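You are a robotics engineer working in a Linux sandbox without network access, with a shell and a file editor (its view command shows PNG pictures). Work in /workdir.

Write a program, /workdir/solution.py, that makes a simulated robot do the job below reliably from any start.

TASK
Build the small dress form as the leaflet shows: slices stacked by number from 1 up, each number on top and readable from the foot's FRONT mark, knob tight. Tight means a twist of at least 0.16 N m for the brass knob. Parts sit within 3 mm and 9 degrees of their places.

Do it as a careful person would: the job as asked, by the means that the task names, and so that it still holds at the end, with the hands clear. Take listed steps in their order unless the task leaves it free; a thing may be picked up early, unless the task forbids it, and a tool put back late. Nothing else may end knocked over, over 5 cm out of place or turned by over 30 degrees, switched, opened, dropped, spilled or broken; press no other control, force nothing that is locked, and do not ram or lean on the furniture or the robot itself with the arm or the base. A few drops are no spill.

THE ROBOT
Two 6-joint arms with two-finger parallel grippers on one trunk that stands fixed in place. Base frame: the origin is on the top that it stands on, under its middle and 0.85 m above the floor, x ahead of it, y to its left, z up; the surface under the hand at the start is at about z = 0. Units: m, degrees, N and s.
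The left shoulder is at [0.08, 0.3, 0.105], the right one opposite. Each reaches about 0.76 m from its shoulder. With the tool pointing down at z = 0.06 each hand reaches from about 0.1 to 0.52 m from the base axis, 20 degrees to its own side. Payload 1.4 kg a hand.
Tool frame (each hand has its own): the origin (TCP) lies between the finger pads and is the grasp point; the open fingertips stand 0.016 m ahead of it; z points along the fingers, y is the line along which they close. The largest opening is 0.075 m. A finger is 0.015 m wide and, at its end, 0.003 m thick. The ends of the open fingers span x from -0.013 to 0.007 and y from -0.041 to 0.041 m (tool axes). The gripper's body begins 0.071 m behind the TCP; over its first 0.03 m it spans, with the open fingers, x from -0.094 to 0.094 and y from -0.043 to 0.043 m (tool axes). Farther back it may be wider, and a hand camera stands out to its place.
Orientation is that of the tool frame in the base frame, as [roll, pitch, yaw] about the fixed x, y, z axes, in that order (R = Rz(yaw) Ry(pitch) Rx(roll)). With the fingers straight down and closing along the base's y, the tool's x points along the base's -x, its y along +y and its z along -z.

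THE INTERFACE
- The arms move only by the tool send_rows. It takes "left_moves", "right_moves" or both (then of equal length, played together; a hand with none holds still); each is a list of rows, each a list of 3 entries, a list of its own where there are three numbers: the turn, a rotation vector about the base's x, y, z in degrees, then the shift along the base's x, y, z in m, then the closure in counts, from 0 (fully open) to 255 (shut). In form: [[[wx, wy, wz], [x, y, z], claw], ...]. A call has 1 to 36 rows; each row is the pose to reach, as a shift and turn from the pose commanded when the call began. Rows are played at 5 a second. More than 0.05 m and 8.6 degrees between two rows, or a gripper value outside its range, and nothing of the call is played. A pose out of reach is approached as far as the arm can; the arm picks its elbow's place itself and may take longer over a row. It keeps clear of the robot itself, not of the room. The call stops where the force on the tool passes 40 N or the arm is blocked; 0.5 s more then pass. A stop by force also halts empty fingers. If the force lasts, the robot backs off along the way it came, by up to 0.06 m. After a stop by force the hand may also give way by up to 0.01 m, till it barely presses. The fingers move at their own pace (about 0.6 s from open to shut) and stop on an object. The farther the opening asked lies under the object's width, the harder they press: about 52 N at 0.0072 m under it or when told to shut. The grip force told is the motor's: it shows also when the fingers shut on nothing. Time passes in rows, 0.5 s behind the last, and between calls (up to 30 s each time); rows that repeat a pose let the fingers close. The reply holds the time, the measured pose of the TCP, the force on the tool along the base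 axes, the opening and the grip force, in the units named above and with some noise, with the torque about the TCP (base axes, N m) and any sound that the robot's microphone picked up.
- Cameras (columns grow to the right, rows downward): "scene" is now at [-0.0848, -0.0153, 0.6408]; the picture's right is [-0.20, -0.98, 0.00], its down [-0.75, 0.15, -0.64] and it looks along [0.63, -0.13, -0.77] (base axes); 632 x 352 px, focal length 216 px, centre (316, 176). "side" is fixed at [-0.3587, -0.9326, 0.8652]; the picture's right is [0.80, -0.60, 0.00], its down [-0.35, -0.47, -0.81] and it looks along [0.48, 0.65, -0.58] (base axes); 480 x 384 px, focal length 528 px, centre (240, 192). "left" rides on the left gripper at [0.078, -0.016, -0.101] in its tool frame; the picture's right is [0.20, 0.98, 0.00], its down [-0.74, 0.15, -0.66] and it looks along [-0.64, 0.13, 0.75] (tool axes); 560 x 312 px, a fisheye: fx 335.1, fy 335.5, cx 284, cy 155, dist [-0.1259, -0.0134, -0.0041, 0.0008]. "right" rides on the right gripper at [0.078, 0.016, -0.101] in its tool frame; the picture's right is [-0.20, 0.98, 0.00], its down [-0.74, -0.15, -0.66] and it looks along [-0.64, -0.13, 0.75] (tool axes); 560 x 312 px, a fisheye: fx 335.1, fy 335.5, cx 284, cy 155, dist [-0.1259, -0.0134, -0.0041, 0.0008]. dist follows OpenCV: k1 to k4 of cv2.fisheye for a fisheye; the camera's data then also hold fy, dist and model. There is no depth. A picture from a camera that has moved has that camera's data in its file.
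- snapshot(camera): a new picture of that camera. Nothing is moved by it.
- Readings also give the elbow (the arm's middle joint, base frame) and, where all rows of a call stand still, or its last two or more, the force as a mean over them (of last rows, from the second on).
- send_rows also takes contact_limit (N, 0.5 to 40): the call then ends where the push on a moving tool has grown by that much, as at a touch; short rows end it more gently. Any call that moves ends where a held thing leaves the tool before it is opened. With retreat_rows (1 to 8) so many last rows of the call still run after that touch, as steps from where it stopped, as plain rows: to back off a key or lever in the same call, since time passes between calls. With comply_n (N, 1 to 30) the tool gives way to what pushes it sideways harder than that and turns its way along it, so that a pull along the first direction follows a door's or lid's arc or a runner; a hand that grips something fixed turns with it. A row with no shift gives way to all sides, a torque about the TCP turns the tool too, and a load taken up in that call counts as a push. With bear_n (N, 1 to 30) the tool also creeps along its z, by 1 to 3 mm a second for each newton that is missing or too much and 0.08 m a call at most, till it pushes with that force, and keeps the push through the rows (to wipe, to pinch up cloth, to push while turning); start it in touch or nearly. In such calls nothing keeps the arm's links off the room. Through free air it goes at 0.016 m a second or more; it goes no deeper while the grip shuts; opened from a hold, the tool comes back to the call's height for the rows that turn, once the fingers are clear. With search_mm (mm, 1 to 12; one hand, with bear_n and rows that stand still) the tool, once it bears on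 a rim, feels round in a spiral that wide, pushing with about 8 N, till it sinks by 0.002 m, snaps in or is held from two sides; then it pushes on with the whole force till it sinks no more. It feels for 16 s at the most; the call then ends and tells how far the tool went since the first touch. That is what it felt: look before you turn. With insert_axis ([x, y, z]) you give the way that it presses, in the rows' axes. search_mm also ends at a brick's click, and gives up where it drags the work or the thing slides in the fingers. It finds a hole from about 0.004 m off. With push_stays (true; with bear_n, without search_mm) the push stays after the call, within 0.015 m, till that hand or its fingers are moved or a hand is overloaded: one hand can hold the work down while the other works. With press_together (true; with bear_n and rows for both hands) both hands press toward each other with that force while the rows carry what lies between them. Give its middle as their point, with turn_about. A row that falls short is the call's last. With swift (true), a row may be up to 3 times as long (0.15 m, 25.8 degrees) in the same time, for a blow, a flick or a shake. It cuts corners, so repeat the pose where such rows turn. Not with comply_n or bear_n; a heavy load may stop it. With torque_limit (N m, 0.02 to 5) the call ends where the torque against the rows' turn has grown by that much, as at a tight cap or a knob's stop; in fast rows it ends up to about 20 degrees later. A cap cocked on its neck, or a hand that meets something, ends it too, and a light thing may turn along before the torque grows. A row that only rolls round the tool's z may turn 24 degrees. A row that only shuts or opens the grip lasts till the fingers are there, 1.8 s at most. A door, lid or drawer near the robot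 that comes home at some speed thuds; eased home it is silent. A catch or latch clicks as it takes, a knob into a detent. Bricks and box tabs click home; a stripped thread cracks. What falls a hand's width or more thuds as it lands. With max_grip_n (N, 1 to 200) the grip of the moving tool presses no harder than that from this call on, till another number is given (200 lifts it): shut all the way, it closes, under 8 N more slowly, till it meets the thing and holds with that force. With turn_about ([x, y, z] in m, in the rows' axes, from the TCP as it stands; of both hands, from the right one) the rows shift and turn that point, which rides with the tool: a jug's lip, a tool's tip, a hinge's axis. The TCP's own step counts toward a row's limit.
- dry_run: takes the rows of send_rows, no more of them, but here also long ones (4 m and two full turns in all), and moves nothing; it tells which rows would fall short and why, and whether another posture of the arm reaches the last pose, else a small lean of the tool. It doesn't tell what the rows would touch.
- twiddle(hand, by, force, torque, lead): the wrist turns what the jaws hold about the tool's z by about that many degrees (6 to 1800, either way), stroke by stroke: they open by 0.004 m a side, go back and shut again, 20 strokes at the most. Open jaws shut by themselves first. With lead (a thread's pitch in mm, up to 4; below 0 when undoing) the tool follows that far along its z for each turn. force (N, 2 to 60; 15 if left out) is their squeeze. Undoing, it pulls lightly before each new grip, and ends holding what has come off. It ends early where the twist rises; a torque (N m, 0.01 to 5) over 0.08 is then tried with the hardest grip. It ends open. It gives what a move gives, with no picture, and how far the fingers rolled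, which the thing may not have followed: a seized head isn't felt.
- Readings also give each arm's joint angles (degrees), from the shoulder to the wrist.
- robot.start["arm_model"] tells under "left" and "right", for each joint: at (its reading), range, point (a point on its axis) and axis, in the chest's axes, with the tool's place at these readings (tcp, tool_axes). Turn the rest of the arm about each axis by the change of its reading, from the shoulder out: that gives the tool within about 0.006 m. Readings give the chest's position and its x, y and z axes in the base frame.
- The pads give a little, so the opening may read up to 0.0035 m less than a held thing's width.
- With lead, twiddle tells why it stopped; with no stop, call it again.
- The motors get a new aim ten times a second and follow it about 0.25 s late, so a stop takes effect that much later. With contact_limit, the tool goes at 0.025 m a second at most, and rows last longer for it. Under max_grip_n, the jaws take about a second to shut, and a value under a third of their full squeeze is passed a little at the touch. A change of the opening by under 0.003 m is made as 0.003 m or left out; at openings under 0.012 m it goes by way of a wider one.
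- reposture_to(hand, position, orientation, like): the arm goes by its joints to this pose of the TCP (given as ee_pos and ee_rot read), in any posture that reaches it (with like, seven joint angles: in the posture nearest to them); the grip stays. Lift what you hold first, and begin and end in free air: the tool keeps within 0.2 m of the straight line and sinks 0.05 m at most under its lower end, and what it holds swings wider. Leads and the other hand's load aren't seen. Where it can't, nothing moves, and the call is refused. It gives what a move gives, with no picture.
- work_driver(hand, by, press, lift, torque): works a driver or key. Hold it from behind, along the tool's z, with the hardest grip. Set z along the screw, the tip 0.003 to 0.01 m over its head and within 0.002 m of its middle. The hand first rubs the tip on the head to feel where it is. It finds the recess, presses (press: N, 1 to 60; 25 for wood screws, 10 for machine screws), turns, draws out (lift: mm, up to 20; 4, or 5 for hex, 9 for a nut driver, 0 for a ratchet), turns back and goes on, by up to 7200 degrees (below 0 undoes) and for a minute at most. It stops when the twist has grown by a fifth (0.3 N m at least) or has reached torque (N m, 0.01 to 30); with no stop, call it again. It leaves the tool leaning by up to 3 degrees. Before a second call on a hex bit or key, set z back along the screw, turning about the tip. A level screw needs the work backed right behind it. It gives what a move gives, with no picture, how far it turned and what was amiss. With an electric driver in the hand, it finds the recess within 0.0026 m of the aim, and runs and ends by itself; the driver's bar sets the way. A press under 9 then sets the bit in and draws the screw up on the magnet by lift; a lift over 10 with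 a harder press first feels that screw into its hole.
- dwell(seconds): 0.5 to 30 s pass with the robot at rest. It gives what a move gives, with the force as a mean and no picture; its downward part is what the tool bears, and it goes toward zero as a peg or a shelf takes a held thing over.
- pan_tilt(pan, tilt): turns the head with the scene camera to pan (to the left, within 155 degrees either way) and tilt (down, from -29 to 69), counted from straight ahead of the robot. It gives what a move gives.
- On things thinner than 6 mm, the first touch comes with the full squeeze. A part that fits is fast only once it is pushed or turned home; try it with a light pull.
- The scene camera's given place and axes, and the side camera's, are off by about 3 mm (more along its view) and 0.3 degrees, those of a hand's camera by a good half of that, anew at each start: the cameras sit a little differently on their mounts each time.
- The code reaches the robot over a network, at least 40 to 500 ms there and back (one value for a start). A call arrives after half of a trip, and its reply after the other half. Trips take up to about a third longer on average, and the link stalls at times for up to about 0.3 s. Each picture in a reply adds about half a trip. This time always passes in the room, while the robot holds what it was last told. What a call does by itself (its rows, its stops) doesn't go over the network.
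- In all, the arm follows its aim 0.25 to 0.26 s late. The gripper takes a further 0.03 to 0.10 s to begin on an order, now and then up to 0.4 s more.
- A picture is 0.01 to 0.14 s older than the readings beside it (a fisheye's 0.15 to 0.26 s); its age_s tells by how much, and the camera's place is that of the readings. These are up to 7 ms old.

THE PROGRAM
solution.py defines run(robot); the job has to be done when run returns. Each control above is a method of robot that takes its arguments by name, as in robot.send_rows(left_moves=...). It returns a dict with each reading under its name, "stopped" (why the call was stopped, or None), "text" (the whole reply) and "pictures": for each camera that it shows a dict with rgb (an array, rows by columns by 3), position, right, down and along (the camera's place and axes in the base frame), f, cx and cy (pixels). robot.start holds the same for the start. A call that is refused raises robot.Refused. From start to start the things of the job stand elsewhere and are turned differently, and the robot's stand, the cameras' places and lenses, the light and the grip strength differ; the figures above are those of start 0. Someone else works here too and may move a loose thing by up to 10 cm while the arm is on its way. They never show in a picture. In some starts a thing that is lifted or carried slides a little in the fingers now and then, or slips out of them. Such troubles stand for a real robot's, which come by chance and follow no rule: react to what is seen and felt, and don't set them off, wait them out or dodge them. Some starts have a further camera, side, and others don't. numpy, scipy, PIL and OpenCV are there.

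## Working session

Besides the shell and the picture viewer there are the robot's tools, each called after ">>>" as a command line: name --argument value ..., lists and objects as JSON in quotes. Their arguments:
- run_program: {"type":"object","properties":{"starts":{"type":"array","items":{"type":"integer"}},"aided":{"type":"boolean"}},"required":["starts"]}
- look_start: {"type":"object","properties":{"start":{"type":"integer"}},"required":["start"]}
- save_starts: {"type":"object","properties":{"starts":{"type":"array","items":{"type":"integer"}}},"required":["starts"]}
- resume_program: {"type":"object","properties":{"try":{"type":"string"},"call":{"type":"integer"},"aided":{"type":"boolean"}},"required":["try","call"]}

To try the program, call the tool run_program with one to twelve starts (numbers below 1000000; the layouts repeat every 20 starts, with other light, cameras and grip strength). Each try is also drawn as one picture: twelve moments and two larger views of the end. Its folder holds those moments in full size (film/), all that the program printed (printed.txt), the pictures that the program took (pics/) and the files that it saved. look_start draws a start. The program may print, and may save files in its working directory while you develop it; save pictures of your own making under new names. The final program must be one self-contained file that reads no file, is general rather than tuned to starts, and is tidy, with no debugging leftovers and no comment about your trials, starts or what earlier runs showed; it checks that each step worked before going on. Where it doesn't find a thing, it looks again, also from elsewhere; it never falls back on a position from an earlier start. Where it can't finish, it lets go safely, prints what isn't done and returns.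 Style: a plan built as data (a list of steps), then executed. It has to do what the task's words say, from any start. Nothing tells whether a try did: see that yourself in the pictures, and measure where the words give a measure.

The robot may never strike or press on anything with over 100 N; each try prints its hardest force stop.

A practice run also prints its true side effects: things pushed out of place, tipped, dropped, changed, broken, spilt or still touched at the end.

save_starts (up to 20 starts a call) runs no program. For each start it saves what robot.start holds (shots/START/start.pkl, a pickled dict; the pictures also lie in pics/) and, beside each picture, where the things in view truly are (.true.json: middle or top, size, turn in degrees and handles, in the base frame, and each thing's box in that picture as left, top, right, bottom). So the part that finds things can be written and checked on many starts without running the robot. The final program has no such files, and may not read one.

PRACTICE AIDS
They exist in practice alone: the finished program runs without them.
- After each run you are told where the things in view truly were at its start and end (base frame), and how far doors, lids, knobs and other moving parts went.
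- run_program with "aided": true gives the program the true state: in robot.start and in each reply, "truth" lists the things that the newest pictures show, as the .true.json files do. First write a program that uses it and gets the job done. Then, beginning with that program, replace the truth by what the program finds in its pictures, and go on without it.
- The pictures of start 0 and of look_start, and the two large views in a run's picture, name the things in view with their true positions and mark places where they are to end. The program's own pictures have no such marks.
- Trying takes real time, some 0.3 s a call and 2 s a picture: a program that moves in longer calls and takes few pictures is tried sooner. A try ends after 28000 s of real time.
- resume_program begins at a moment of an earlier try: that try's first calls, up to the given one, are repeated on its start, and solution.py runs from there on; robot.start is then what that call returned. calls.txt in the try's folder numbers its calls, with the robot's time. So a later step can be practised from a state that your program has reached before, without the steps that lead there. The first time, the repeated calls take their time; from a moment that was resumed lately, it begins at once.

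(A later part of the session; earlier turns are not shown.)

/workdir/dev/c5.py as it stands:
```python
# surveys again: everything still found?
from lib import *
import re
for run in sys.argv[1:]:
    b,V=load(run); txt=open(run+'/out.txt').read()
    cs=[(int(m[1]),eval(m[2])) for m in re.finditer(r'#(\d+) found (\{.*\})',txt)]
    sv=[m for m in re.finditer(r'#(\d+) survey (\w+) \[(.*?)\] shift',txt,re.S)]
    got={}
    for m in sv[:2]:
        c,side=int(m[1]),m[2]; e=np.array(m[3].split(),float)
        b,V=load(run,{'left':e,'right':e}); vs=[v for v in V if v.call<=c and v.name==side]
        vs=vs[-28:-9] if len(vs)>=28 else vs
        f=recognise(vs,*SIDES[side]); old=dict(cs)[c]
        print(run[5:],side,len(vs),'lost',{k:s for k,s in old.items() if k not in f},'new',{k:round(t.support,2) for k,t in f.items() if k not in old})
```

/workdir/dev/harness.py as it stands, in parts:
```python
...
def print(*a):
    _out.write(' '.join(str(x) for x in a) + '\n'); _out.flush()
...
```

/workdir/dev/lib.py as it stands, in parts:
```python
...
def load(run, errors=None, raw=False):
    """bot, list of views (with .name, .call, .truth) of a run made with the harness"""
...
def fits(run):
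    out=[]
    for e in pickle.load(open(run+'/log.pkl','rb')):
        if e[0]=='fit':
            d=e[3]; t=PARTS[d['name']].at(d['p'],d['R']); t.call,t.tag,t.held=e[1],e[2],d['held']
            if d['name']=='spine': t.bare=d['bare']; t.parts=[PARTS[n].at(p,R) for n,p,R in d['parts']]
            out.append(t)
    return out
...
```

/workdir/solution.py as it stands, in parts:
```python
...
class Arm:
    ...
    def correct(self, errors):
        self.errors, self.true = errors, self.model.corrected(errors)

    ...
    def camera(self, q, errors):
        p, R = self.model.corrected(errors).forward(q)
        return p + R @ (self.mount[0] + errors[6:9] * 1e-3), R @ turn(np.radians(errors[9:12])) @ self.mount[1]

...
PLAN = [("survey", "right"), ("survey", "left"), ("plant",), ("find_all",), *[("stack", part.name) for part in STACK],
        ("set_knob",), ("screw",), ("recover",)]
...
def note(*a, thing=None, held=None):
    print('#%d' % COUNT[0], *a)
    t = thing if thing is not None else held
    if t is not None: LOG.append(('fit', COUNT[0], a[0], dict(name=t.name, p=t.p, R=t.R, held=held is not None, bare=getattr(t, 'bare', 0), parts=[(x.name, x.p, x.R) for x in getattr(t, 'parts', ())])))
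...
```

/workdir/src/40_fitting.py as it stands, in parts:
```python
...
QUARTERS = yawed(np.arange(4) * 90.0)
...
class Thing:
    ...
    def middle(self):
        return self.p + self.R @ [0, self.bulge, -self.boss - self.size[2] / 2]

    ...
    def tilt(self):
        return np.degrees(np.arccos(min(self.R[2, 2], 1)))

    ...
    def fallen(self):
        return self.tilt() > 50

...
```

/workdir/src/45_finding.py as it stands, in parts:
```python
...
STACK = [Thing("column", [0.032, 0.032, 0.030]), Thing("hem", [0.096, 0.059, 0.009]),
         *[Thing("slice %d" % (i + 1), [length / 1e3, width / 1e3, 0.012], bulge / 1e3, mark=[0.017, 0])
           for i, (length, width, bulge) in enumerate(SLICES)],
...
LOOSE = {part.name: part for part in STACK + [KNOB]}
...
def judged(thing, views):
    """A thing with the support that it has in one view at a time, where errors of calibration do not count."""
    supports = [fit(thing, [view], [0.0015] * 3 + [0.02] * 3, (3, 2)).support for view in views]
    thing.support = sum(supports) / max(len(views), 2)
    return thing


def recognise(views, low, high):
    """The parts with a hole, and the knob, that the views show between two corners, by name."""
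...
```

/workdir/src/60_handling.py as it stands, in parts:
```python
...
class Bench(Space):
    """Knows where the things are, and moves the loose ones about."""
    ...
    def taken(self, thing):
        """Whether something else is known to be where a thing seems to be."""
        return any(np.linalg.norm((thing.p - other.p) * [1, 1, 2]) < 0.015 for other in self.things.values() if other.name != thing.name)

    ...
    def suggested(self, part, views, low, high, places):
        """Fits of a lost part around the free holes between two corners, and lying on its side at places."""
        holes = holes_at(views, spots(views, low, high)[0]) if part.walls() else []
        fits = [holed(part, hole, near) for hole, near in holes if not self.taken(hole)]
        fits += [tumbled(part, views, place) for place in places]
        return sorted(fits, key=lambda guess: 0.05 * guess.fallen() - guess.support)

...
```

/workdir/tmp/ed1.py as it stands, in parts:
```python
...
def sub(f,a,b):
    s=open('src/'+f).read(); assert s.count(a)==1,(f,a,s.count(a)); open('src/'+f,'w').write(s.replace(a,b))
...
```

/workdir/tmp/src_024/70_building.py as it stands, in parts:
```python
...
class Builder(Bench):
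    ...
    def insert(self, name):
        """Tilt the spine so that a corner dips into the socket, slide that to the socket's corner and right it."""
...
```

```bash
cd /workdir; SRC=tmp/src_031 python dev/c5.py runs/031_start417; cat > dev/c8.py <<'E'
# new inspect on all logged close looks
from lib import *
import re,time
for run in sys.argv[1:]:
    b,V=load(run); F={t.call:t for t in fits(run) if t.tag=='inspect'}
    bench=Bench(b)
    for line in open(run+'/out.txt'):
        m=re.match(r'#(\d+) inspect (.*?) \[(.*?)\] \[(.*)\]',line)
        if not m: continue
        c=int(m[1]); part=LOOSE[m[2]]; place=np.array(m[3].split(),float)/1e3; close=[v for v in V if v.call<=c][-3:]
        c0=time.process_time()
        low, high = place[:2] - 0.05, place[:2] + 0.05
        fs = bench.suggested(part, close, low, high, place + 0.007 * QUARTERS[:, 0])[:1]
        fs += [judged(seen, close) for name, seen in recognise(close, low, high).items() if name == part.name]
        seen = max(fs, key=lambda guess: guess.support - 0.05 * guess.fallen()); o=F[c]
        tr=close[-1].truth; names=['foot','spine','column','hem']+['slice %d'%i for i in range(1,13)]
        T=''
        if part.name in names and len(tr)==16: t=tr[names.index(part.name)]; T='true off %.0f tilt %s'%(np.linalg.norm(seen.middle()[:2]-t['centre'][:2])*1e3,t['tilt'])
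        print(run[-3:],c,part.name,'old %.2f t%.0f'%(max(float(x[:4]) for x in eval('['+m[4]+']')),o.tilt()),'new %.2f t%.0f'%(seen.support,seen.tilt()),'moved %.0f'%(np.linalg.norm(seen.middle()-o.middle())*1e3),T,'cpu %.1f'%(time.process_time()-c0))
E
(python dev/c8.py runs/031_start40* > tmp/c2a.txt &  python dev/c8.py runs/031_start41* > tmp/c2b.txt; wait); cat tmp/c2a.txt tmp/c2b.txt | cut -c1-150
```

```text
031_start417 right 19 lost {'slice 2': 0.96} new {}
031_start417 left 19 lost {} new {}
401 506 slice 10 old 0.36 t87 new 0.88 t2 moved 27 true off 1 tilt 0 cpu 1.1
401 661 slice 4 old 0.95 t0 new 0.95 t0 moved 0 true off 3 tilt 0 cpu 0.6
401 720 slice 4 old 0.93 t34 new 0.93 t34 moved 0 true off 3 tilt 34 cpu 0.6
401 825 slice 4 old 0.97 t0 new 0.97 t2 moved 0 true off 4 tilt 0 cpu 1.0
402 267 knob old 0.81 t0 new 0.83 t0 moved 0  cpu 0.9
402 484 slice 4 old 0.98 t0 new 0.98 t0 moved 0 true off 1 tilt 0 cpu 0.9
402 544 slice 4 old 0.87 t90 new 0.88 t90 moved 0 true off 2 tilt 90 cpu 0.3
402 570 slice 4 old 0.86 t19 new 0.95 t19 moved 0 true off 2 tilt 161 cpu 0.9
405 189 knob old 0.84 t0 new 0.82 t0 moved 0  cpu 0.6
405 353 slice 13 old 0.34 t95 new 0.35 t95 moved 0  cpu 0.4
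405 373 slice 13 old 0.88 t0 new 0.96 t1 moved 0  cpu 1.0
405 460 slice 13 old 0.97 t0 new 0.97 t0 moved 0  cpu 1.0
405 554 slice 4 old 0.99 t0 new 0.99 t1 moved 0 true off 2 tilt 0 cpu 1.1
405 611 slice 4 old 0.93 t29 new 0.92 t29 moved 0 true off 3 tilt 153 cpu 0.7
405 650 slice 4 old 0.95 t0 new 0.96 t1 moved 0 true off 3 tilt 180 cpu 0.7
406 187 knob old 0.83 t0 new 0.82 t0 moved 0  cpu 0.8
406 262 column old 0.90 t0 new 0.90 t0 moved 0 true off 7 tilt 180 cpu 0.8
406 392 slice 2 old 0.92 t0 new 0.93 t1 moved 0 true off 6 tilt 0 cpu 1.4
406 447 slice 2 old 0.98 t25 new 0.98 t25 moved 0 true off 6 tilt 25 cpu 1.0
406 482 slice 2 old 0.95 t0 new 0.95 t1 moved 0 true off 6 tilt 0 cpu 1.2
406 597 slice 7 old 0.92 t0 new 0.92 t0 moved 0 true off 5 tilt 0 cpu 0.8
406 637 slice 7 old 0.95 t0 new 0.95 t1 moved 0 true off 6 tilt 0 cpu 0.8
408 340 slice 1 old 0.96 t0 new 0.96 t0 moved 0 true off 3 tilt 0 cpu 0.8
408 503 slice 7 old 0.94 t0 new 0.94 t1 moved 0 true off 2 tilt 0 cpu 1.2
409 199 knob old 0.87 t87 new 0.87 t87 moved 0  cpu 0.8
409 254 knob old 0.85 t86 new 0.84 t86 moved 0  cpu 0.6
409 294 knob old 0.80 t87 new 0.80 t87 moved 0  cpu 0.6
409 333 knob old 0.56 t87 new 0.52 t92 moved 8  cpu 0.6
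409 433 knob old 0.55 t91 new 0.56 t91 moved 0  cpu 0.6
409 439 knob old 0.37 t91 new 0.38 t91 moved 0  cpu 0.8
409 476 knob old 0.83 t86 new 0.83 t86 moved 0  cpu 0.6
409 513 knob old 0.73 t82 new 0.83 t83 moved 0  cpu 0.6
409 532 knob old 0.85 t87 new 0.84 t87 moved 0  cpu 0.6
409 569 knob old 0.80 t0 new 0.81 t0 moved 0  cpu 0.6
410 211 column old 0.95 t0 new 0.95 t0 moved 0 true off 1 tilt 0 cpu 0.9
410 336 slice 2 old 0.94 t0 new 0.94 t0 moved 0 true off 1 tilt 0 cpu 0.5
410 439 slice 4 old 0.93 t32 new 0.93 t32 moved 0 true off 2 tilt 31 cpu 0.8
410 476 slice 4 old 0.90 t0 new 0.91 t0 moved 0 true off 3 tilt 0 cpu 1.1
412 259 knob old 0.83 t0 new 0.81 t0 moved 0  cpu 0.6
412 484 column old 0.48 t92 new 0.50 t88 moved 5 true off 364 tilt 90 cpu 0.3
412 544 column old 0.62 t86 new 0.61 t86 moved 1 true off 590 tilt 90 cpu 0.4
412 611 column old 0.33 t95 new 0.33 t95 moved 1 true off 119 tilt 90 cpu 0.3
412 658 column old 0.46 t86 new 0.45 t86 moved 0 true off 375 tilt 90 cpu 0.3
412 710 column old 0.47 t89 new 0.48 t93 moved 22 true off 322 tilt 90 cpu 0.4
412 744 column old 0.30 t89 new 0.28 t89 moved 1 true off 253 tilt 90 cpu 0.3
414 269 slice 13 old 0.94 t0 new 0.94 t0 moved 0  cpu 0.5
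414 307 slice 13 old 0.88 t0 new 0.95 t0 moved 0  cpu 1.2
414 407 slice 13 old 0.92 t0 new 0.92 t0 moved 0  cpu 1.1
414 452 slice 13 old 0.95 t0 new 0.95 t0 moved 0  cpu 0.5
414 557 slice 5 old 0.31 t92 new 0.94 t1 moved 17 true off 2 tilt 0 cpu 0.9
414 624 slice 5 old 0.32 t91 new 0.95 t1 moved 15 true off 2 tilt 0 cpu 0.9
415 204 knob old 0.82 t0 new 0.82 t0 moved 0  cpu 0.7
415 278 column old 0.86 t89 new 0.86 t89 moved 0 true off 0 tilt 90 cpu 0.6
415 442 hem old 0.99 t0 new 0.99 t2 moved 0 true off 1 tilt 0 cpu 0.5
415 501 hem old 0.84 t28 new 0.85 t28 moved 0 true off 0 tilt 27 cpu 0.4
415 538 hem old 0.97 t0 new 0.97 t1 moved 0 true off 0 tilt 0 cpu 0.9
417 392 slice 11 old 0.96 t90 new 0.96 t90 moved 0 true off 3 tilt 90 cpu 0.3
417 418 slice 11 old 0.18 t93 new 0.91 t0 moved 24  cpu 0.5
417 486 slice 11 old 0.92 t1 new 0.92 t1 moved 0 true off 3 tilt 0 cpu 0.6
417 826 slice 2 old 0.21 t88 new 0.52 t11 moved 34 true off 261 tilt 163 cpu 0.6
417 882 slice 2 old 0.31 t93 new 0.92 t17 moved 13 true off 3 tilt 163 cpu 0.9
419 191 knob old 0.87 t0 new 0.87 t0 moved 0  cpu 0.7
419 406 column old 0.98 t0 new 0.98 t0 moved 0 true off 2 tilt 0 cpu 1.1
419 530 slice 12 old 0.85 t91 new 0.85 t90 moved 1 true off 3 tilt 90 cpu 0.3
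419 555 slice 12 old 0.83 t0 new 0.94 t0 moved 0  cpu 0.6
419 609 slice 12 old 0.82 t0 new 0.88 t2 moved 0 true off 1 tilt 0 cpu 0.9
419 666 slice 12 old 0.80 t0 new 0.91 t1 moved 0 true off 3 tilt 180 cpu 0.6
```

```bash
cd /workdir; cat src/10_geometry.py src/20_arm.py
```

```text
import copy

import cv2
import numpy as np
from scipy import sparse
from scipy.sparse.csgraph import connected_components
from scipy.spatial.transform import Rotation

UP = np.array([0.0, 0.0, 1.0])


# ---------------------------------------------------------------- geometry

def skew(v):
    """Cross-product matrices of one or many vectors."""
    k = np.zeros(np.shape(v)[:-1] + (3, 3))
    k[..., 0, 1], k[..., 0, 2], k[..., 1, 2] = -v[..., 2], v[..., 1], -v[..., 0]
    return k - np.swapaxes(k, -1, -2)


def turn(vector):
    """Rotation matrices of one or many rotation vectors in radians."""
    return Rotation.from_rotvec(vector).as_matrix()


def rotvec(matrix):
    return Rotation.from_matrix(matrix).as_rotvec()


def yawed(degrees):
    return turn(np.radians(degrees)[..., None] * UP)


def yaw_of(matrix):
    return np.degrees(np.arctan2(matrix[..., 1, 0], matrix[..., 0, 0]))


def wrap(degrees, period=360.0):
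    return (degrees + period / 2) % period - period / 2


def tool(heading, lean):
    """Tool axes for fingers that lean from straight down toward a heading and close level."""
    return yawed(heading) @ turn(np.radians(lean)[..., None] * [0, -1, 0]) @ np.diag([-1.0, 1.0, -1.0])


def heading_of(R):
    """The heading of tool axes."""
    return yaw_of(R) + 180


def lean_of(up):
    """The lean at which a direction, given in tool axes, points up."""
    return np.degrees(np.arctan2(-up[0], -up[2]))


def ahead(heading):
    return yawed(heading)[..., 0]


def combinations(*values):
    """One flat array for each list of values, together running through all their combinations."""
    return [a.ravel().astype(float) for a in np.meshgrid(*values, indexing="ij")]


def unit(v):
    return v / np.linalg.norm(v, axis=-1, keepdims=True)


class View:
    """A picture with its lens and the camera's place (p) and axes (columns of R)."""

    def __init__(self, picture):
        self.rgb = picture["rgb"]
        self.p = np.array(picture["position"], float)
        axes = np.array([picture["right"], picture["down"], picture["along"]]).T
        self.R = Rotation.from_matrix(axes).as_matrix()
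        self.f = np.array([picture["f"], picture.get("fy", picture["f"])])
        self.centre = np.array([picture["cx"], picture["cy"]])
        self.dist = np.array(picture["dist"]) if picture.get("model") == "fisheye" else None
        self.free = np.ones(self.rgb.shape[:2], np.uint8)

    def sample(self, pixels):
        """Colours at a two-dimensional array of pixel places."""
        return cv2.remap(self.rgb, pixels.astype(np.float32), None, cv2.INTER_LINEAR).astype(np.float32)

    def hide(self, corners):
        """Mask what lies behind a convex body."""
        outline = cv2.convexHull(self.project(np.linspace(corners[:, None], corners[None], 5).reshape(-1, 3)).astype(np.int32))
        cv2.fillConvexPoly(self.free, outline, 0)
        cv2.polylines(self.free, [outline], True, 0, 9)

    def sees(self, points):
        """Which points lie in the picture and are not masked."""
        column, row = np.moveaxis(np.round(self.project(points)).astype(int), -1, 0)
        height, width = self.free.shape
        inside = (column > 3) & (column < width - 4) & (row > 3) & (row < height - 4)
        return inside & (self.free[row * inside, column * inside] > 0)

    def quality(self, points):
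        """From 0 to 1, how steeply and closely points are seen."""
        way = self.p - points
        return self.sees(points) * unit(way)[..., 2] ** 3 * np.minimum(1, 0.2 / np.linalg.norm(way, axis=-1))

    def bend(self, angle):
        if self.dist is None:
            return np.tan(np.minimum(angle, 1.5))
        return angle * np.polyval(np.r_[self.dist[::-1], 1.0], angle * angle)

    def project(self, points):
        local = (points - self.p) @ self.R
        side = np.maximum(np.hypot(local[..., 0], local[..., 1]), 1e-12)
        angle = np.minimum(np.arctan2(side, local[..., 2]), 1.35)
        return local[..., :2] * (self.bend(angle) / side)[..., None] * self.f + self.centre

    def rays(self, pixels):
        """Unit rays through pixels, in the camera's own axes."""
        flat = (pixels - self.centre) / self.f
        radius = np.maximum(np.hypot(flat[..., 0], flat[..., 1]), 1e-12)
        angles = np.linspace(0, 1.35, 2000)
        angle = np.interp(radius, self.bend(angles), angles)
        return np.concatenate([flat * (np.sin(angle) / radius)[..., None], np.cos(angle)[..., None]], -1)


# ---------------------------------------------------------------- the arms

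JOINTS = [0, 1, 3, 4, 5, 6]
FRICTION = np.array([0.48, 1.05, 1.05, 1.15, 1.0, 0.85])      # degrees that a joint trails its aim
PLAY = np.array([0.17, 0.057, 0.017, 0.02, 0.11, 0.074])      # degrees that a link trails its motor
SAG = np.array([0.0, 0.05, 0.08, 0.15, 0.45, 0.0])            # degrees per N m of weight
DROOP = np.array([0.0, 0.16, 0.27, 0.0, 0.0, 0.0])            # degrees that a motor rests off its aim
STIFFNESS = np.radians([80.0, 80.0, 80.0, 10.0, 10.0, 10.0])  # N m per degree
ROCKING = np.array([1, -1, 1, -1, 1, 1]) * FRICTION
OPEN = 0.075
LINK = 0.048

# What calibration finds: joint offsets (degrees), the camera's shift (mm) and turn (degrees) on its
# mount, and the arm's shift (mm) and tilt (degrees) on the trunk; usual values and their spread.
ERROR_MEAN = np.r_[np.zeros(15), 0.1, -1.1]
ERROR_SPREAD = np.array([0.4] + [2.0] * 5 + [1.5] * 3 + [0.2] * 3 + [20.0] * 3 + [0.2] * 2)

# Balls (x, y, z, radius) that cover the hand, in tool axes; a finger's y counts from its pad.
FINGER = np.array([[1, 2, 10, 6], [-5, 2, 9, 6], [-1, 4, -3, 8], [-14, 4, -3, 8], [-4, 7, -19, 11], [-25, 7, -20, 11],
                   [-7, 11, -38, 14], [-38, 10, -40, 14], [-10, 14, -58, 17], [-42, 14, -58, 17], [-75, 14, -60, 16]]) * 1e-3
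PALM = np.array([[-15, -22, -82, 23], [-15, 22, -82, 23], [-72, -22, -84, 23], [-72, 22, -84, 23],
                 [-82, -31, -83, 13], [-82, 31, -83, 13],
                 [-44, 0, -110, 34], [-44, 0, -145, 34], [-44, 0, -180, 34],
                 [15, 8, -120, 14], [50, 13, -117, 14], [88, 18, -112, 18]]) * 1e-3

# Corners of what the hand hides from its own camera.
FINGER_HULL = np.array([[6, 0, 16], [6, 3, 16], [-7, 0, 16], [-7, 3, 16], [7, 0, -60], [7, 29, -52], [7, 29, -62],
                        [-55, 0, -43], [-60, 24, -48], [-80, 0, -60], [-90, 24, -60]]) * 1e-3
PALM_HULL = np.array([[x, y, z] for x in (8, -90) for y in (-50, 50) for z in (-66, -95)]) * 1e-3


class Trouble(Exception):
    """A step did not work."""


class Chain:
    """Kinematics of six joints, given by their axes at the angles zero."""

    def __init__(self, zero, points, axes, tcp, tool_axes):
        self.zero, self.points, self.axes, self.tcp, self.tool_axes = zero, points, axes, tcp, tool_axes

    def corrected(self, errors):
        tilt = turn(np.radians([errors[15], errors[16], 0]))
        shift = self.points[0] - tilt @ self.points[0] + errors[12:15] * 1e-3
        return Chain(self.zero - errors[:6], self.points @ tilt.T + shift, self.axes @ tilt.T,
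                     tilt @ self.tcp + shift, tilt @ self.tool_axes)

    def frames(self, q):
        """Tool pose, joint axes and points on them, for one set of joint angles or many."""
        angles, k = np.radians(q - self.zero)[..., None, None], skew(self.axes)
        steps = np.eye(3) + np.sin(angles) * k + (1 - np.cos(angles)) * (k @ k)
        R, t, axes, points = np.eye(3), np.zeros(np.shape(q)[:-1] + (3,)), [], []
        for i, (axis, point) in enumerate(zip(self.axes, self.points)):
            points.append(R @ point + t)
            R = R @ steps[..., i, :, :]
            axes.append(R @ axis)
            t = points[-1] - R @ point
        return R @ self.tcp + t, R @ self.tool_axes, np.stack(axes, -2), np.stack(points, -2)

    def forward(self, q):
        return self.frames(q)[:2]

    def azimuth(self, p):
        return np.degrees(np.arctan2(p[..., 1] - self.points[0, 1], p[..., 0] - self.points[0, 0]))

    def solve(self, p, R, q=None):
        """Joint angles of one or many tool poses; not a number where there are none."""
        if q is None:
            q = np.zeros(p.shape[:-1] + (6,)) + [0, 5, 90, 55, 90, 0]
            q[..., 0] = self.azimuth(p - 0.17 * R[..., 2]) * np.sign(self.axes[0, 2])
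            q[..., 5] = yaw_of(R @ self.forward(q)[1].swapaxes(-1, -2)) * np.sign(self.axes[5, 2])
        for _ in range(16):
            at, turned, axes, points = self.frames(q)
            error = np.concatenate([p - at, 0.2 * rotvec(R @ turned.swapaxes(-1, -2))], -1)
            solved = np.abs(error).max(-1, keepdims=True) < 2e-6
            if solved.all():
                break
            rates = np.concatenate([np.cross(axes, at[..., None, :] - points), 0.2 * axes], -1)
            step = np.linalg.solve(rates @ rates.swapaxes(-1, -2) + 1e-6 * np.eye(6), rates @ error[..., None])[..., 0]
            q = q + np.degrees(step / np.maximum(1, np.abs(step).max(-1, keepdims=True) / 0.45))
        return np.where(solved, q, np.nan)


class Arm:
    """One arm: its calibration, and moves given as true poses of the tool."""

    trim = np.zeros(6)      # degrees added to the joints' aims, by which they fell short nearby

    def __init__(self, bot, name):
        self.bot, self.name = bot, name
        model, chest = bot.reading["arm_model"][name], np.array(bot.reading["chest position"])
        self.model = Chain(np.array(model["at"])[JOINTS], np.array(model["point"])[JOINTS] + chest,
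                           unit(np.array(model["axis"])[JOINTS]), np.array(model["tcp"]) + chest,
                           Rotation.from_matrix(np.array(model["tool_axes"]).T).as_matrix())
        self.limits = np.array(model["range"])[JOINTS]
        self.range = self.limits[:, 0] + [5, 5, 5, 5, 25, 5], self.limits[:, 1] - [5, 5, 5, 5, 25, 5]
        self.side = np.sign(self.model.points[0, 1])
        p, R = self.read_pose()
        camera = View(bot.reading["pictures"][name])
        self.mount = R.T @ (camera.p - p), R.T @ camera.R
        self.claw, self.load = 0, 0.0
        self.held = self.origin = self.way_out = None
        self.rest()
        self.anchor = self.aim, p
        self.correct(ERROR_MEAN)
        self.eye = self.placed(camera, self.aim, OPEN)

    def rest(self):
        """Take the place where the arm stands as the one commanded."""
        self.command = self.motors()
        self.aim = self.joints()

    def correct(self, errors):
        self.errors, self.true = errors, self.model.corrected(errors)

    def room(self, q):
        """Degrees left to the nearest joint limit, or until the hand folds onto the arm's base."""
        unfolded = np.maximum(195 - q[..., 2] - q[..., 3], 137 - q[..., 4])
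        return np.nan_to_num(np.minimum(np.minimum(q - self.limits[:, 0], self.limits[:, 1] - q).min(-1), unfolded), nan=-90)

    def hand_balls(self, width):
        """Balls that cover the hand and what it holds, in tool axes."""
        finger = FINGER + [0, width / 2, 0, 0]
        hand = np.vstack([finger, finger * [1, -1, 1, 1], PALM * [1, -self.side, 1, 1]])
        return hand if self.held is None else np.vstack([hand, self.held.balls()])

    def balls(self, qs, width):
        """Middles and radii of balls that cover the hand, what it holds and the arm, at many joint angles."""
        (p, R, axes, points), hand = self.true.frames(qs), self.hand_balls(width)
        links = np.concatenate([[points[:, 4] + 0.025 * self.side * axes[:, 4]], np.linspace(points[:, 2], points[:, 3], 6),
                                [0.8 * points[:, 2] + 0.2 * points[:, 1]]]).swapaxes(0, 1)
        return (np.concatenate([p[:, None] + hand[:, :3] @ R.swapaxes(1, 2), links], 1),
                np.r_[hand[:, 3], np.full(links.shape[1], LINK)])

    def weight(self, q):
        """Torque of the arm's own weight about each joint."""
        p, R, axes, points = self.model.frames(q)
        masses = [(1, 1.3, (points[1] + points[2]) / 2), (2, 0.9, (points[2] + points[3]) / 2),
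                  (3, 0.45, points[4]), (5, 0.9, p - R @ [0.044, 0, 0.1])]
        return sum((np.arange(6) <= joint) * (axes * np.cross(centre - points, -9.81 * mass * UP)).sum(1)
                   for joint, mass, centre in masses)

    def effort(self, q, force, at=(0, 0, 0)):
        """Degrees to add to the joints' aims so that a point of the tool exerts a force."""
        p, R, axes, points = self.true.frames(q)
        return np.cross(axes, p + R @ at - points) @ force / STIFFNESS

    def read_pose(self):
        reading = self.bot.reading
        return (np.array(reading[self.name + "_ee_pos"]),
                Rotation.from_euler("xyz", reading[self.name + "_ee_rot"], degrees=True).as_matrix())

    def motors(self):
        rough = np.array(self.bot.reading[self.name + "_joint angles"])[JOINTS]
        fine = self.model.solve(*self.read_pose(), rough)
        return fine if np.abs(fine - rough).max() < 0.6 else rough

    def joints(self):
        """Joint angles behind the gears."""
        q = self.motors()
        return q + SAG * self.weight(q) - PLAY * np.clip((self.command - q) / FRICTION, -1, 1)

    def pose(self):
        return self.true.forward(self.joints())

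    def hold(self, thing):
        """Take a thing, placed in the base frame, as riding with the tool from now on."""
        p, R = self.pose()
        self.held = thing.moved(-R.T @ p, R.T)
        return self.held

    def holding(self, p, R):
        """The tool's pose that gives the held thing a pose."""
        axes = R @ self.held.R.T
        return p - axes @ self.held.p, axes

    def carried(self):
        """The held thing, placed in the base frame."""
        return self.held.moved(*self.pose())

    def width(self):
        return self.bot.reading[self.name + "_gripper_width"]

    def camera(self, q, errors):
        p, R = self.model.corrected(errors).forward(q)
        return p + R @ (self.mount[0] + errors[6:9] * 1e-3), R @ turn(np.radians(errors[9:12])) @ self.mount[1]

    def rows(self, a, b):
        """Motor angles from a to b in steps that one row can make."""
        (p0, R0), (p1, R1) = self.model.forward(a), self.model.forward(b)
        if np.linalg.norm(p1 - p0) < 0.048 and np.degrees(np.linalg.norm(rotvec(R1 @ R0.T))) < 8.4:
            return [b]
        return self.rows(a, (a + b) / 2) + self.rows((a + b) / 2, b)

    def send(self, commands, **options):
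        """Play motor angles as rows; False if the robot stopped short."""
        commands = np.clip(commands, self.limits[:, 0] + 0.3, self.limits[:, 1] - 0.3)
        rows = [q for a, b in zip([self.command, *commands], commands) for q in self.rows(a, b)]
        for batch in np.array_split(rows, (len(rows) + 35) // 36):
            p0, R0 = self.model.forward(self.command)
            moves = [[np.degrees(rotvec(R @ R0.T)).tolist(), (p - p0).tolist(), self.claw]
                     for p, R in map(self.model.forward, batch)]
            reply = self.bot.call("send_rows", **{self.name + "_moves": moves}, **options)
            self.command = batch[-1]
            if reply["stopped"] or any("out of reach" in key for key in reply):
                for arm in self.bot.arms:
                    arm.rest()
                return False
        return True

    def play(self, aims, extras, **options):
        """Run through joint aims, each with an extra in degrees, bearing the load in the hand."""
        commands = [q - DROOP - SAG * self.weight(q) + self.effort(q, self.load * UP) + self.trim + extra
                    for q, extra in zip(aims, extras)]
        if not self.send(commands, **options):
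            raise Trouble("the %s arm was stopped" % self.name)
        self.aim = aims[-1]

    def line(self, p, R, step, start=None):
        """Joint aims along a straight line of the tool, step metres a row."""
        q = self.aim if start is None else start
        p0, R0 = self.true.forward(q)
        spin = rotvec(R @ R0.T)
        count = int(max(np.linalg.norm(p - p0) / step, np.linalg.norm(spin) * 0.22 / step)) + 1
        aims = []
        for share in np.arange(1, count + 1) / count:
            q = self.true.solve(p0 + (p - p0) * share, turn(spin * share) @ R0, q)
            if self.room(q) < 0:
                raise Trouble("the %s hand cannot reach" % self.name)
            aims.append(q)
        return aims

    def follow(self, aims, settle=False, **options):
        """Run through aims, leading each joint by its friction; settle rocks the friction out at the end."""
        lead, extras, last = np.zeros(6), [], self.aim
        for q in aims:
            lead = np.clip(lead + (q - last) * 6, -FRICTION, FRICTION)
            extras.append(lead)
            last = q
        settling = rocking([*np.linspace(1.3, 0.55, 18), 0]) if settle else []
        extras += [0.85 * lead, 0.7 * lead] + settling
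        self.play(list(aims) + [last] * (len(extras) - len(aims)), extras, **options)
        for _ in range(2):
            if settle and 0.0014 < self.gap() < 0.008:
                note("   trim", (self.pose()[0] - self.true.forward(last)[0]) * 1e3)
                self.trim = self.trim + 0.8 * (last - self.joints())
                self.play([last] * len(settling), settling)

    def gap(self):
        """How far the tool is from where it should be."""
        return np.linalg.norm(self.pose()[0] - self.true.forward(self.aim)[0])

    def move(self, p, R, step=0.03, settle=False):
        self.follow(self.line(p, R, step), settle)

    def bear(self, aims, force=(0, 0, 0), at=(0, 0, 0), linger=3):
        """Run through aims, rocking the joints, while a point of the tool exerts a force."""
        aims = list(aims) + [aims[-1]] * (linger + 1)
        extras = rocking([1.0] * (len(aims) - 1) + [0])
        self.play(aims, [self.effort(q, force, at) + extra for q, extra in zip(aims, extras)])

    def lower(self, pose, levels, lag):
        """Lower the hand through levels until it lags so far behind; gives the level that it got to."""
        for level in levels:
            p, R = pose(level)
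            self.bear(self.line(p, R, max(np.linalg.norm(p - self.pose()[0]) / 8, 0.001)))
            behind = (self.pose()[0] - p)[2]
            note("   lower %.1f behind %.1f" % (level * 1e3, behind * 1e3), (self.pose()[0] - p)[:2] * 1e3)
            if behind > lag:
                break
        return level + behind

    def grip(self, width, rows=3, **options):
        """Open or shut the fingers where the hand is."""
        self.claw = int(round(255 * (1 - min(width, OPEN) / OPEN)))
        self.send([self.command] * rows, **options)
        return self.width()

    def look(self):
        view = View(self.bot.call("snapshot", camera=self.name)["pictures"][self.name])
        return self.placed(view, self.joints(), self.width())

    def placed(self, view, q, width):
        """A view of this hand's camera with its calibrated place and the fingers masked."""
        view.joints, (view.p, view.R) = q, self.camera(q, self.errors)
        p, R = self.true.forward(q)
        finger = FINGER_HULL + [0, width / 2, 0]
        for corners in (finger, finger * [1, -1, 1], PALM_HULL):
            view.hide(p + corners @ R.T)
        return view

    def mask(self, view):
        """Mask the nearer finger in a view of another camera."""
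        p, R = self.pose()
        view.hide(p + (FINGER_HULL + [0, self.width() / 2, 0]) * [1, np.sign((view.p - p) @ R[:, 1]), 1] @ R.T)


def rocking(sizes):
    """Extras that rock every joint to and fro by so many times its friction."""
    return [(-1) ** (i // 2) * size * ROCKING for i, size in enumerate(sizes)]


class Bot:
    """The robot with its latest readings."""

    def __init__(self, robot):
        self.robot, self.reading = robot, robot.start
        self.arms = self.left, self.right = Arm(self, "left"), Arm(self, "right")

    def call(self, control, **arguments):
        reply = getattr(self.robot, control)(**arguments)
        if "left_ee_pos" in reply:
            self.reading = reply
        return reply
```

```bash
cd /workdir; cat src/30_calibration.py; cat dev/fake.py | head -80
```

```text
# ---------------------------------------------------------------- calibration

POSE_SPREAD = np.r_[[0.0004] * 3, np.radians([0.08] * 3)]     # how well a camera follows the kinematics
ANCHOR_SPREAD = 0.0007                                        # how well the first reading tells the tool's place


def feature_tracks(views):
    """Features seen in three or more views, as arrays of view number, track number and ray."""
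    sift, rays, marks = cv2.SIFT_create(1000, contrastThreshold=0.012), [], []
    for view in views:
        free = cv2.erode(view.free * (cv2.blur(view.rgb.max(2), (15, 15)) > 12), np.ones((5, 5)))
        keys, described = sift.detectAndCompute(cv2.cvtColor(view.rgb, cv2.COLOR_RGB2GRAY), free)
        rays.append(view.rays(np.array([key.pt for key in keys]) - 0.25))
        marks.append(np.sqrt(described / described.sum(1, keepdims=True)))
    first = np.cumsum([0] + [len(r) for r in rays])
    links = []
    for i, j in zip(*np.triu_indices(len(views), 1)):
        alike = marks[i] @ marks[j].T
        best = alike.argmax(1)
        gaps = np.sqrt(np.maximum(1 - np.partition(alike, -2, axis=1)[:, -2:], 0))
        a = np.flatnonzero((gaps[:, 1] < 0.75 * gaps[:, 0]) & (alike.argmax(0)[best] == np.arange(len(best))))
        across = unit(np.cross(views[j].p - views[i].p, rays[i][a] @ views[i].R.T))
        a = a[np.abs((across * (rays[j][best[a]] @ views[j].R.T)).sum(1)) < 0.15]
        if len(a) < 15:
            continue
        flat = [ray[:, :2] / ray[:, 2:] for ray in (rays[i][a], rays[j][best[a]])]
        agree = cv2.findEssentialMat(*flat, np.eye(3), cv2.USAC_ACCURATE, 0.999, 0.003)[1]
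        if agree is not None and agree.sum() >= max(14, 0.4 * len(a)):
            links.append(np.c_[first[i] + a, first[j] + best[a]][agree[:, 0] > 0])
    links = np.vstack(links)
    graph = sparse.coo_matrix((np.ones(len(links)), links.T), shape=(first[-1], first[-1]))
    track = connected_components(graph, directed=False)[1]
    seen_in = np.repeat(np.arange(len(views)), np.diff(first))
    size = np.bincount(track)
    distinct = np.bincount(np.unique(np.c_[track, seen_in], axis=0)[:, 0])
    keep = ((size >= 3) & (size == distinct))[track]
    return seen_in[keep], np.unique(track[keep], return_inverse=True)[1], np.vstack(rays)[keep]


def summed(index, values):
    total = np.zeros((index.max() + 1,) + values.shape[1:])
    np.add.at(total, index, values)
    return total


def kinematic_terms(arm, views, errors):
    """How far views, first reading and errors are from what is expected, in spreads, view by view."""
    gaps = []
    for view in views:
        p, R = arm.camera(view.joints, errors)
        gaps.append(np.r_[view.p - p, rotvec(view.R @ R.T)] / POSE_SPREAD)
    anchor = arm.model.corrected(errors).forward(arm.anchor[0])[0] - arm.anchor[1] + [0.0005, 0, 0.0005]
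    return np.r_[np.ravel(gaps), anchor / ANCHOR_SPREAD, (errors - ERROR_MEAN) / ERROR_SPREAD]


def calibrate(arm, views):
    """Fit the arm's errors and the views' poses to the features in them, by bundle adjustment."""
    seen, track, ray = feature_tracks(views)
    n, errors = len(views), arm.errors
    p, R = np.array([view.p for view in views]), np.array([view.R for view in views])
    way = np.einsum("nij,nj->ni", R[seen], ray)
    off_ray = 1.001 * np.eye(3) - way[:, :, None] * way[:, None, :]
    points = np.linalg.solve(summed(track, off_ray), summed(track, off_ray @ (p[seen] + 0.6 * way)[..., None]))[..., 0]
    first = unit(np.cross(ray, [0, 1.0, 0]))
    across = np.stack([first, np.cross(ray, first)], 1) * views[0].f[0]
    for step in range(32):
        distance = np.linalg.norm(points[track] - p[seen], axis=1)
        way = (points[track] - p[seen]) / distance[:, None]
        basis = across @ R[seen].transpose(0, 2, 1)
        miss = np.einsum("nij,nj->ni", basis, way)
        ahead = np.einsum("nij,nj,ni->n", R[seen], ray, way) > 0
        blur = max(0.5, 20 * 0.8 ** step)
        weight = ahead / (0.64 * (blur ** 2 + (miss ** 2).sum(1)))
        by_point = basis @ (np.eye(3) - way[:, :, None] * way[:, None, :]) / distance[:, None, None]
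        by_camera = np.concatenate([-by_point, basis @ skew(way)], 2)
        point_t, camera_t = (d.transpose(0, 2, 1) * weight[:, None, None] for d in (by_point, by_camera))
        point_h, point_g = summed(track, point_t @ by_point), summed(track, point_t @ miss[..., None])
        point_h += np.eye(3) * (3 / ((points - p.mean(0)) ** 2).sum(1))[:, None, None]
        inverse = np.linalg.inv(point_h)
        mixed = np.zeros((len(points), n, 6, 3))
        mixed[track, seen] = camera_t @ by_point
        mixed = mixed.reshape(len(points), 6 * n, 3)
        reduced = mixed @ inverse

        gaps = kinematic_terms(arm, views, errors)
        if step % 8 == 0:
            by_error = [kinematic_terms(arm, views, errors + 0.01 * e) - gaps for e in np.eye(len(errors))]
            slope = np.c_[np.eye(len(gaps), 6 * n) / np.tile(POSE_SPREAD, n), 100 * np.transpose(by_error)]
        trust = np.ones(len(gaps))
        trust[:6 * n] = np.repeat(1 / np.sqrt(1 + (gaps[:6 * n].reshape(n, 6) ** 2).mean(1) / 2), 6)
        h, g = slope.T @ (trust[:, None] * slope), slope.T @ (trust * gaps)
        h[:6 * n, :6 * n] -= np.tensordot(reduced, mixed, ([0, 2], [0, 2]))
        g[:6 * n] -= (reduced @ point_g).sum(0)[:, 0]
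        for i in range(n):
            own, mine = slice(6 * i, 6 * i + 6), seen == i
            h[own, own] += (camera_t[mine] @ by_camera[mine]).sum(0)
            g[own] += (camera_t[mine] @ miss[mine, :, None]).sum(0)[:, 0]
        change = -np.linalg.solve(h, g)
        points = points - (inverse @ (point_g + (change[:6 * n] @ mixed)[..., None]))[..., 0]
        errors, change = errors + change[6 * n:], change[:6 * n].reshape(n, 6)
        p, R = p + change[:, :3], Rotation.from_rotvec(change[:, 3:]).as_matrix() @ R
        for view, place, axes in zip(views, p, R):
            view.p, view.R = place, axes
    arm.correct(errors)
    return np.linalg.inv(h)[6 * n:, 6 * n:], np.sum(np.linalg.norm(miss, axis=1) < 1)


# kinematic dry run of the plan on surveyed layouts
import prep, lib, time, traceback
from prep import *
def things_of(run):
    f='tmp/things_%s.pkl'%run
    b,V=cached('runs/'+run)
    if not os.path.exists(f):
        F=recognise([v for v in V if v.name=='left'],*SIDES['left']); F.update(recognise([v for v in V if v.name=='right'],*SIDES['right']))
        pickle.dump({k:(t.p,t.R) for k,t in F.items()},open(f,'wb'))
    D=pickle.load(open(f,'rb')); T={t.name:t.at(*D[t.name]) for t in [FOOT,KNOB]+STACK if t.name in D}
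    tr=V[-1].truth[1]; T['spine']=SPINE.at(np.r_[tr['centre'][:2],.261],yawed(tr['yaw'])); T['block']=BLOCK.at(np.r_[tr['centre'][:2],.048],yawed(tr['yaw']))
    if 'column' not in T:
        R=turn(np.radians([0,26,0]))@yawed(25.); T['column']=STACK[0].at(V[-1].truth[2]['centre']+.015*R[:,2],R)
    return b,T
ROWS=[0]; LOW=[1]
def send(self,commands,**k): self.command=commands[-1]; ROWS[0]+=len(commands)+4; return True
def grip(self,width,rows=3,**k):
    ROWS[0]+=7; self._w=width if width else self._want-.001; return self._w
def ffit(thing,views,spread,reaches=()):
    t=thing.changed(np.zeros(6)); t.support=.9; return t
_g=Bench.grip
def bgrip(self,arm,t): arm._want=t.size[1]; _g(self,arm,t)
def flower(s,pose,levels,lag):
    l=0 if levels[0]==-.004 else levels[-1]+(.01 if lag>.01 else .002); s.move(*pose(l)); return l
N=[0]
_res=Builder.resists
def resists(s,*a): s.hand._want=.029; N[0]+=1; return _res(s,*a)
_follow=Arm.follow
def follow(s,aims,settle=False,**k):
    if k and N[0]>=28: _follow(s,aims[:5]); s.bot.reading['stopped']='torque'; raise Trouble('x')
    _follow(s,aims,settle)
FLIP=set(os.environ.get('FLIP','').split(','))
def lettering(t,v):
    return 0. if t.name in FLIP else .1
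_shed=Bench.shed
def shed(s,arm,lean):
    t=arm.held; t0=time.time(); _shed(s,arm,lean); FLIP.discard(t.name); print('   shed took',time.time()-t0)
    if t.name!='spine': s.things[t.name]=lib.PARTS[t.name].at(s.lost[t.name]+.02*UP,yawed(33.))
def fsearch(s,n):
    t=s.things[n]; s.things[n]=lib.PARTS[n].at(t.p,t.R)
def patch():
    Bench.search=fsearch
    Arm.send=send; Arm.grip=grip; Arm.joints=lambda s:s.aim; Arm.width=lambda s:getattr(s,'_w',.075); Bench.grip=bgrip; Builder.resists=resists; Arm.follow=follow; Bench.shed=shed
    lib.fit=ffit; lib.locate=lambda t,v,s,*a,**k:ffit(t,v,s); Arm.lower=flower; Arm.look=lambda s:(lambda v:(setattr(v,'p',s.camera(s.aim,s.errors)[0]),v)[1])(copy.copy(s.eye)); lib.readable=lambda t,v:t; lib.lettering=lettering
    lib.note=lambda *a,**k: print('   ',*a) if a[0] in SHOW and (a[0]!='carry' or not os.environ.get('Q') or float(a[3].split()[1])<2) else None
SHOW=('strokes','lay flat',"pull out","stand up",'carry','stuck','steady','shed')
if __name__=='__main__':
    L=[(run,)+things_of(run) for run in sys.argv[1:]]; patch()
    for run,b,T0,off in [(run,b,T,off) for run,b,T in L for off in os.environ.get('FOOT','0,0,0').split()]:
        b=copy.deepcopy(b); T=copy.deepcopy(T0); dx,dy,dw=map(float,off.split(',')); T['foot']=T['foot'].at(T['foot'].p+[dx/1e3,dy/1e3,0],yawed(dw)@T['foot'].R); print('foot',off,T['foot'].p*1e3)
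        B=Builder(b); B.things=T; B.unknown=[]; t=time.time(); ROWS[0]=0; N[0]=0; print(run); FLIP.update(os.environ.get('FLIP','').split(','))
        try:
            for step in PLAN[2:]: getattr(B,step[0])(*step[1:])
        except Exception: print(step,traceback.format_exc()[-420:])
        print('  cpu',time.time()-t,'sim',ROWS[0]/5)
```

```bash
cd /workdir; python - <<'E'
import sys; sys.path.insert(0,'dev')
from ed1 import *
sub('30_calibration.py','''    arm.correct(errors)
    return np.linalg.inv(h)[6 * n:, 6 * n:], np.sum(np.linalg.norm(miss, axis=1) < 1)
''','''    arm.correct(errors)
''')
sub('10_geometry.py','import copy\n','''"""Build the dress form: plant the spine in the foot, thread the parts onto it in order and tighten the knob.

Each arm is first calibrated from the pictures of its own camera. The parts are found and told apart by
fitting their outlines to edges in those pictures, and each is looked at again just before it is taken.
The steps of the job are listed in PLAN at the end of this file.
"""

import copy
''')
E
cat > dev/final.py <<'E'
# builds the final program: the sources without their logging lines
import ast, glob, re, builtins, sys
text = ''.join(open(f).read() for f in sorted(glob.glob('/workdir/src/*.py')))
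text = ''.join(l for l in text.splitlines(True) if not re.match(r'\s*note\(', l))
text = re.sub(r'\n{4,}', '\n\n\n', text)
text = re.sub(r'([^\n])\n\n?(# -{20,})', r'\1\n\n\n\2', text)
tree = ast.parse(text)
assert 'note(' not in text
stored, loaded = set(dir(builtins)), []
for n in ast.walk(tree):
    if isinstance(n, ast.Name): (loaded.append if isinstance(n.ctx, ast.Load) else stored.add)(n.id)
    elif isinstance(n, (ast.FunctionDef, ast.ClassDef)): stored.add(n.name)
    elif isinstance(n, ast.arg): stored.add(n.arg)
    elif isinstance(n, ast.alias): stored.add(n.asname or n.name)
    elif isinstance(n, ast.ExceptHandler) and n.name: stored.add(n.name)
print('undefined', set(loaded) - stored)
attrs = {n.attr for n in ast.walk(tree) if isinstance(n, ast.Attribute) and isinstance(n.ctx, ast.Load)} | {n.value for n in ast.walk(tree) if isinstance(n, ast.Constant) and isinstance(n.value, str)}
print('unused', {n for n in stored - set(dir(builtins)) if n not in loaded and n not in attrs and not n.startswith('_')})
for f in ast.walk(tree):
    if isinstance(f, ast.FunctionDef):
        names = [n for n in ast.walk(f) if isinstance(n, ast.Name)]
        idle = ({n.id for n in names if isinstance(n.ctx, ast.Store)} | {a.arg for a in f.args.args}) - {n.id for n in names if isinstance(n.ctx, ast.Load)} - {'_', 'self'}
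        if idle: print('idle in', f.name, idle)
print(len(text.splitlines()), 'lines; longest', max(map(len, text.splitlines())))
open(sys.argv[1] if len(sys.argv) > 1 else '/workdir/solution.py', 'w').write(text)
E
python dev/final.py tmp/final_test.py; (Q=1 python dev/fake.py 017_start107 017_start109 017_start111 > tmp/f1.txt 2>&1 & Q=1 python dev/fake.py 017_start116 017_start118 > tmp/f2.txt 2>&1; wait); cat tmp/f1.txt tmp/f2.txt | cut -c1-170
```

```text
undefined set()
unused {'run'}
idle in balls {'height'}
1941 lines; longest 142
foot 0,0,0 [271.53 -23.45  33.28]
017_start107
    pull out column plain -2.6 [-6.7, 6.6, -29.4, 6.6] -66.27724878182715
    carry slice 2 right merit -4.8 heading -90 lean 33 roll 0 to yaw 48
    strokes 0.0 -80.0
    steady [-0.74  2.68  5.29  6.74  5.29  3.68  0.3 ]
  cpu 85.47727847099304 sim 2403.6
foot 0,0,0 [280.41 -21.09  38.01]
017_start109
    carry slice 2 right merit -4.7 heading -87 lean 32 roll -0 to yaw 135
    carry slice 2 left merit -1.0 heading -45 lean 15 roll 0 to yaw -150
    carry slice 13 left merit -1.0 heading 1 lean 15 roll 0 to yaw -150
    strokes 0.0 -80.0
    steady [-0.69  2.74  5.32  6.76  5.31  3.68  0.31]
  cpu 77.87368822097778 sim 2416.4
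foot 0,0,0 [272.34 -25.37  37.32]
017_start111
    pull out neck plain -1.8 [-6.8, 5.7, -27.7, -3.4] -91.70925705950981
    strokes 0.0 -80.0
    steady [-0.61  2.81  5.37  6.79  5.33  3.68  0.3 ]
  cpu 74.00456070899963 sim 2332.0
foot 0,0,0 [273.74 -36.9   37.14]
017_start116
    pull out column plain 0.9 [-31.2, 8.0, -41.0, -1.4] -77.8153822607465
    carry slice 2 right merit -5.3 heading -90 lean 33 roll -0 to yaw 61
    carry slice 2 left merit -1.0 heading -119 lean 15 roll 0 to yaw -149
    carry slice 5 right merit -9.5 heading 0 lean -28 roll 0 to yaw -29
    carry slice 5 right merit 0.2 heading -29 lean -0 roll 0 to yaw -44
    carry slice 12 left merit 0.2 heading -20 lean -15 roll 1 to yaw -119
    carry neck right merit -2.2 heading -108 lean -17 roll -3 to yaw -74
    strokes 0.0 -80.0
    steady [-0.74  2.68  5.29  6.74  5.29  3.68  0.3 ]
  cpu 98.65020155906677 sim 2607.4
foot 0,0,0 [280.59 -21.1   38.11]
017_start118
    carry slice 10 left merit -1.0 heading 2 lean 15 roll -0 to yaw -148
    strokes 0.0 -80.0
    steady [-0.74  2.68  5.29  6.74  5.29  3.68  0.3 ]
  cpu 77.8657546043396 sim 2330.0
```

```bash
cd /workdir; for d in runs/029_start*; do echo $d $(stat -c %y $d/out.txt | cut -c12-19) $(stat -c %y $d/state0058.pkl 2>/dev/null| cut -c12-19); done; tail -32 runs/029_start200/out.txt | cut -c1-170; cat runs/029_start200/printed.txt | head -20; diff <(sed -n '/def resists/,/def recover/p' tmp/src_029/70_building.py) <(sed -n '/def resists/,/def recover/p' src/70_building.py)
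```

```text
runs/029_start200 12:39:31
runs/029_start202 12:20:51 10:16:56
runs/029_start203 10:53:33 10:16:41
runs/029_start204 12:30:28 10:16:55
runs/029_start205 12:31:12 10:15:50
runs/029_start207 10:53:35 10:16:37
runs/029_start209 12:28:44 10:16:45
runs/029_start211 12:38:46 10:16:53
runs/029_start212 12:27:26 10:15:47
runs/029_start216 10:47:12 10:16:00
runs/029_start218 12:26:26 10:16:55
runs/029_start219 12:31:40 10:16:22
#1231    turned to -79.7 False [0.02, -0.15, 0.08] [0.9, -3.3, -0.7]
#1235    turned to -79.7 False [-0.03, -0.06, 0.06] [0.0, -3.8, -0.3]
#1239    turned to -79.9 False [0.03, -0.08, 0.07] [0.0, -2.6, -0.2]
#1243    turned to -79.5 False [-0.02, -0.07, 0.06] [0.7, -3.1, 0.1]
#1247    turned to -79.8 False [-0.02, -0.02, 0.08] [0.6, -3.2, -0.3]
#1251    turned to -79.9 False [0.05, -0.08, 0.08] [-0.1, -3.1, -1.0]
#1255    turned to -79.6 False [0.05, -0.02, 0.08] [-0.5, -3.8, -0.8]
#1259    turned to -80.1 False [0.01, 0.01, 0.11] [0.2, -3.8, 1.3]
#1263    turned to -79.9 False [0.02, -0.02, 0.05] [1.1, -4.1, -1.0]
#1267    turned to -79.8 False [0.05, -0.02, 0.08] [-0.5, -2.9, 0.2]
#1271    turned to -79.7 False [0.03, -0.03, 0.08] [0.4, -4.6, 0.2]
#1275    turned to -79.6 False [0.0, 0.01, 0.06] [0.5, -3.0, -0.6]
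#1279    turned to -79.8 False [0.0, 0.0, 0.08] [0.9, -3.4, -0.7]
#1283    turned to -79.9 False [0.03, -0.04, 0.08] [0.9, -3.6, -1.5]
#1287    turned to -79.8 False [-0.02, 0.03, 0.09] [0.9, -3.1, 0.6]
#1291    turned to -79.8 False [0.0, -0.06, 0.11] [0.7, -3.1, -0.9]
#1295    turned to -79.9 False [0.05, -0.05, 0.1] [0.7, -3.2, 0.3]
   !! stop 1299 stopped in row 9 (right hand): the torque grew by the amount asked; the commanded pose is now the measured one
   !! note 1299 stopped in row 9 (right hand) : the torque grew by the amount asked; the commanded pose is now the measured one
#1299    turned to -27.6 True [0.02, 0.0, -0.05] [0.2, 0.3, 0.1]
#1304    turned to -38.2 False [0.03, 0.1, 0.35] [3.3, 0.0, 2.7]
   !! stop 1308 stopped in row 4 (right hand): the torque grew by the amount asked; the commanded pose is now the measured one
   !! note 1308 stopped in row 4 (right hand) : the torque grew by the amount asked; the commanded pose is now the measured one
#1308    turned to -2.8 True [-0.09, -0.02, -0.07] [-2.0, -0.3, 0.6]
#1311    trim [-0.75 -0.82  1.13]
   !! stop 1314 stopped in row 9 (right hand): the torque grew by the amount asked; the commanded pose is now the measured one
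   !! note 1314 stopped in row 9 (right hand) : the torque grew by the amount asked; the commanded pose is now the measured one
#1314    turned to -27.6 True [0.01, 0.16, 0.22] [1.2, 0.4, 0.2]
== checkpoint 1316
STEP 23 ('recover',) 4193.6 #1316 cpu 136
== checkpoint 1323
The dress form is built and its knob is tight.
5d4
<         resisted = False
7a7
>             resisted = self.bot.reading["right_moment"][2] > torque + DRAG
41a42,44
>         swings = [swing for swing in np.arange(-STROKE, 1, 5) if arm.room(arm.true.solve(*self.at_knob(swing))) > 1]
>         first, middle, last = max(swings), np.mean(swings), min(swings)
>         note("strokes", first, last)
44,49c47,52
<         self.reach(arm, *self.behind(*self.at_knob(-STROKE / 2)))
<         arm.move(*self.at_knob(-STROKE / 2), step=0.012)
<         arm.way_out = self.behind(*self.at_knob(-STROKE / 2))
<         for _ in range(48):
<             self.swing_to(0.0, 8.0)
<             if self.resists(-STROKE, 3.5, SEATED):
---
>         self.reach(arm, *self.behind(*self.at_knob(middle)))
>         arm.way_out = self.behind(*self.at_knob(middle))
>         arm.move(*self.at_knob(middle), step=0.012)
>         for _ in range(int(MOST_TURNS * 360 / (first - last))):
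>             self.swing_to(first, 8.0)
>             if self.resists(last, 3.5, SEATED):
51,52c54,55
<                 self.swing_to(-25.0, 8.0, settle=True)
<                 if self.resists(-40.0, 0.5, TIGHT):
---
>                 self.swing_to(middle + 15, 8.0, settle=True)
>                 if self.resists(middle, 0.5, TIGHT):
```

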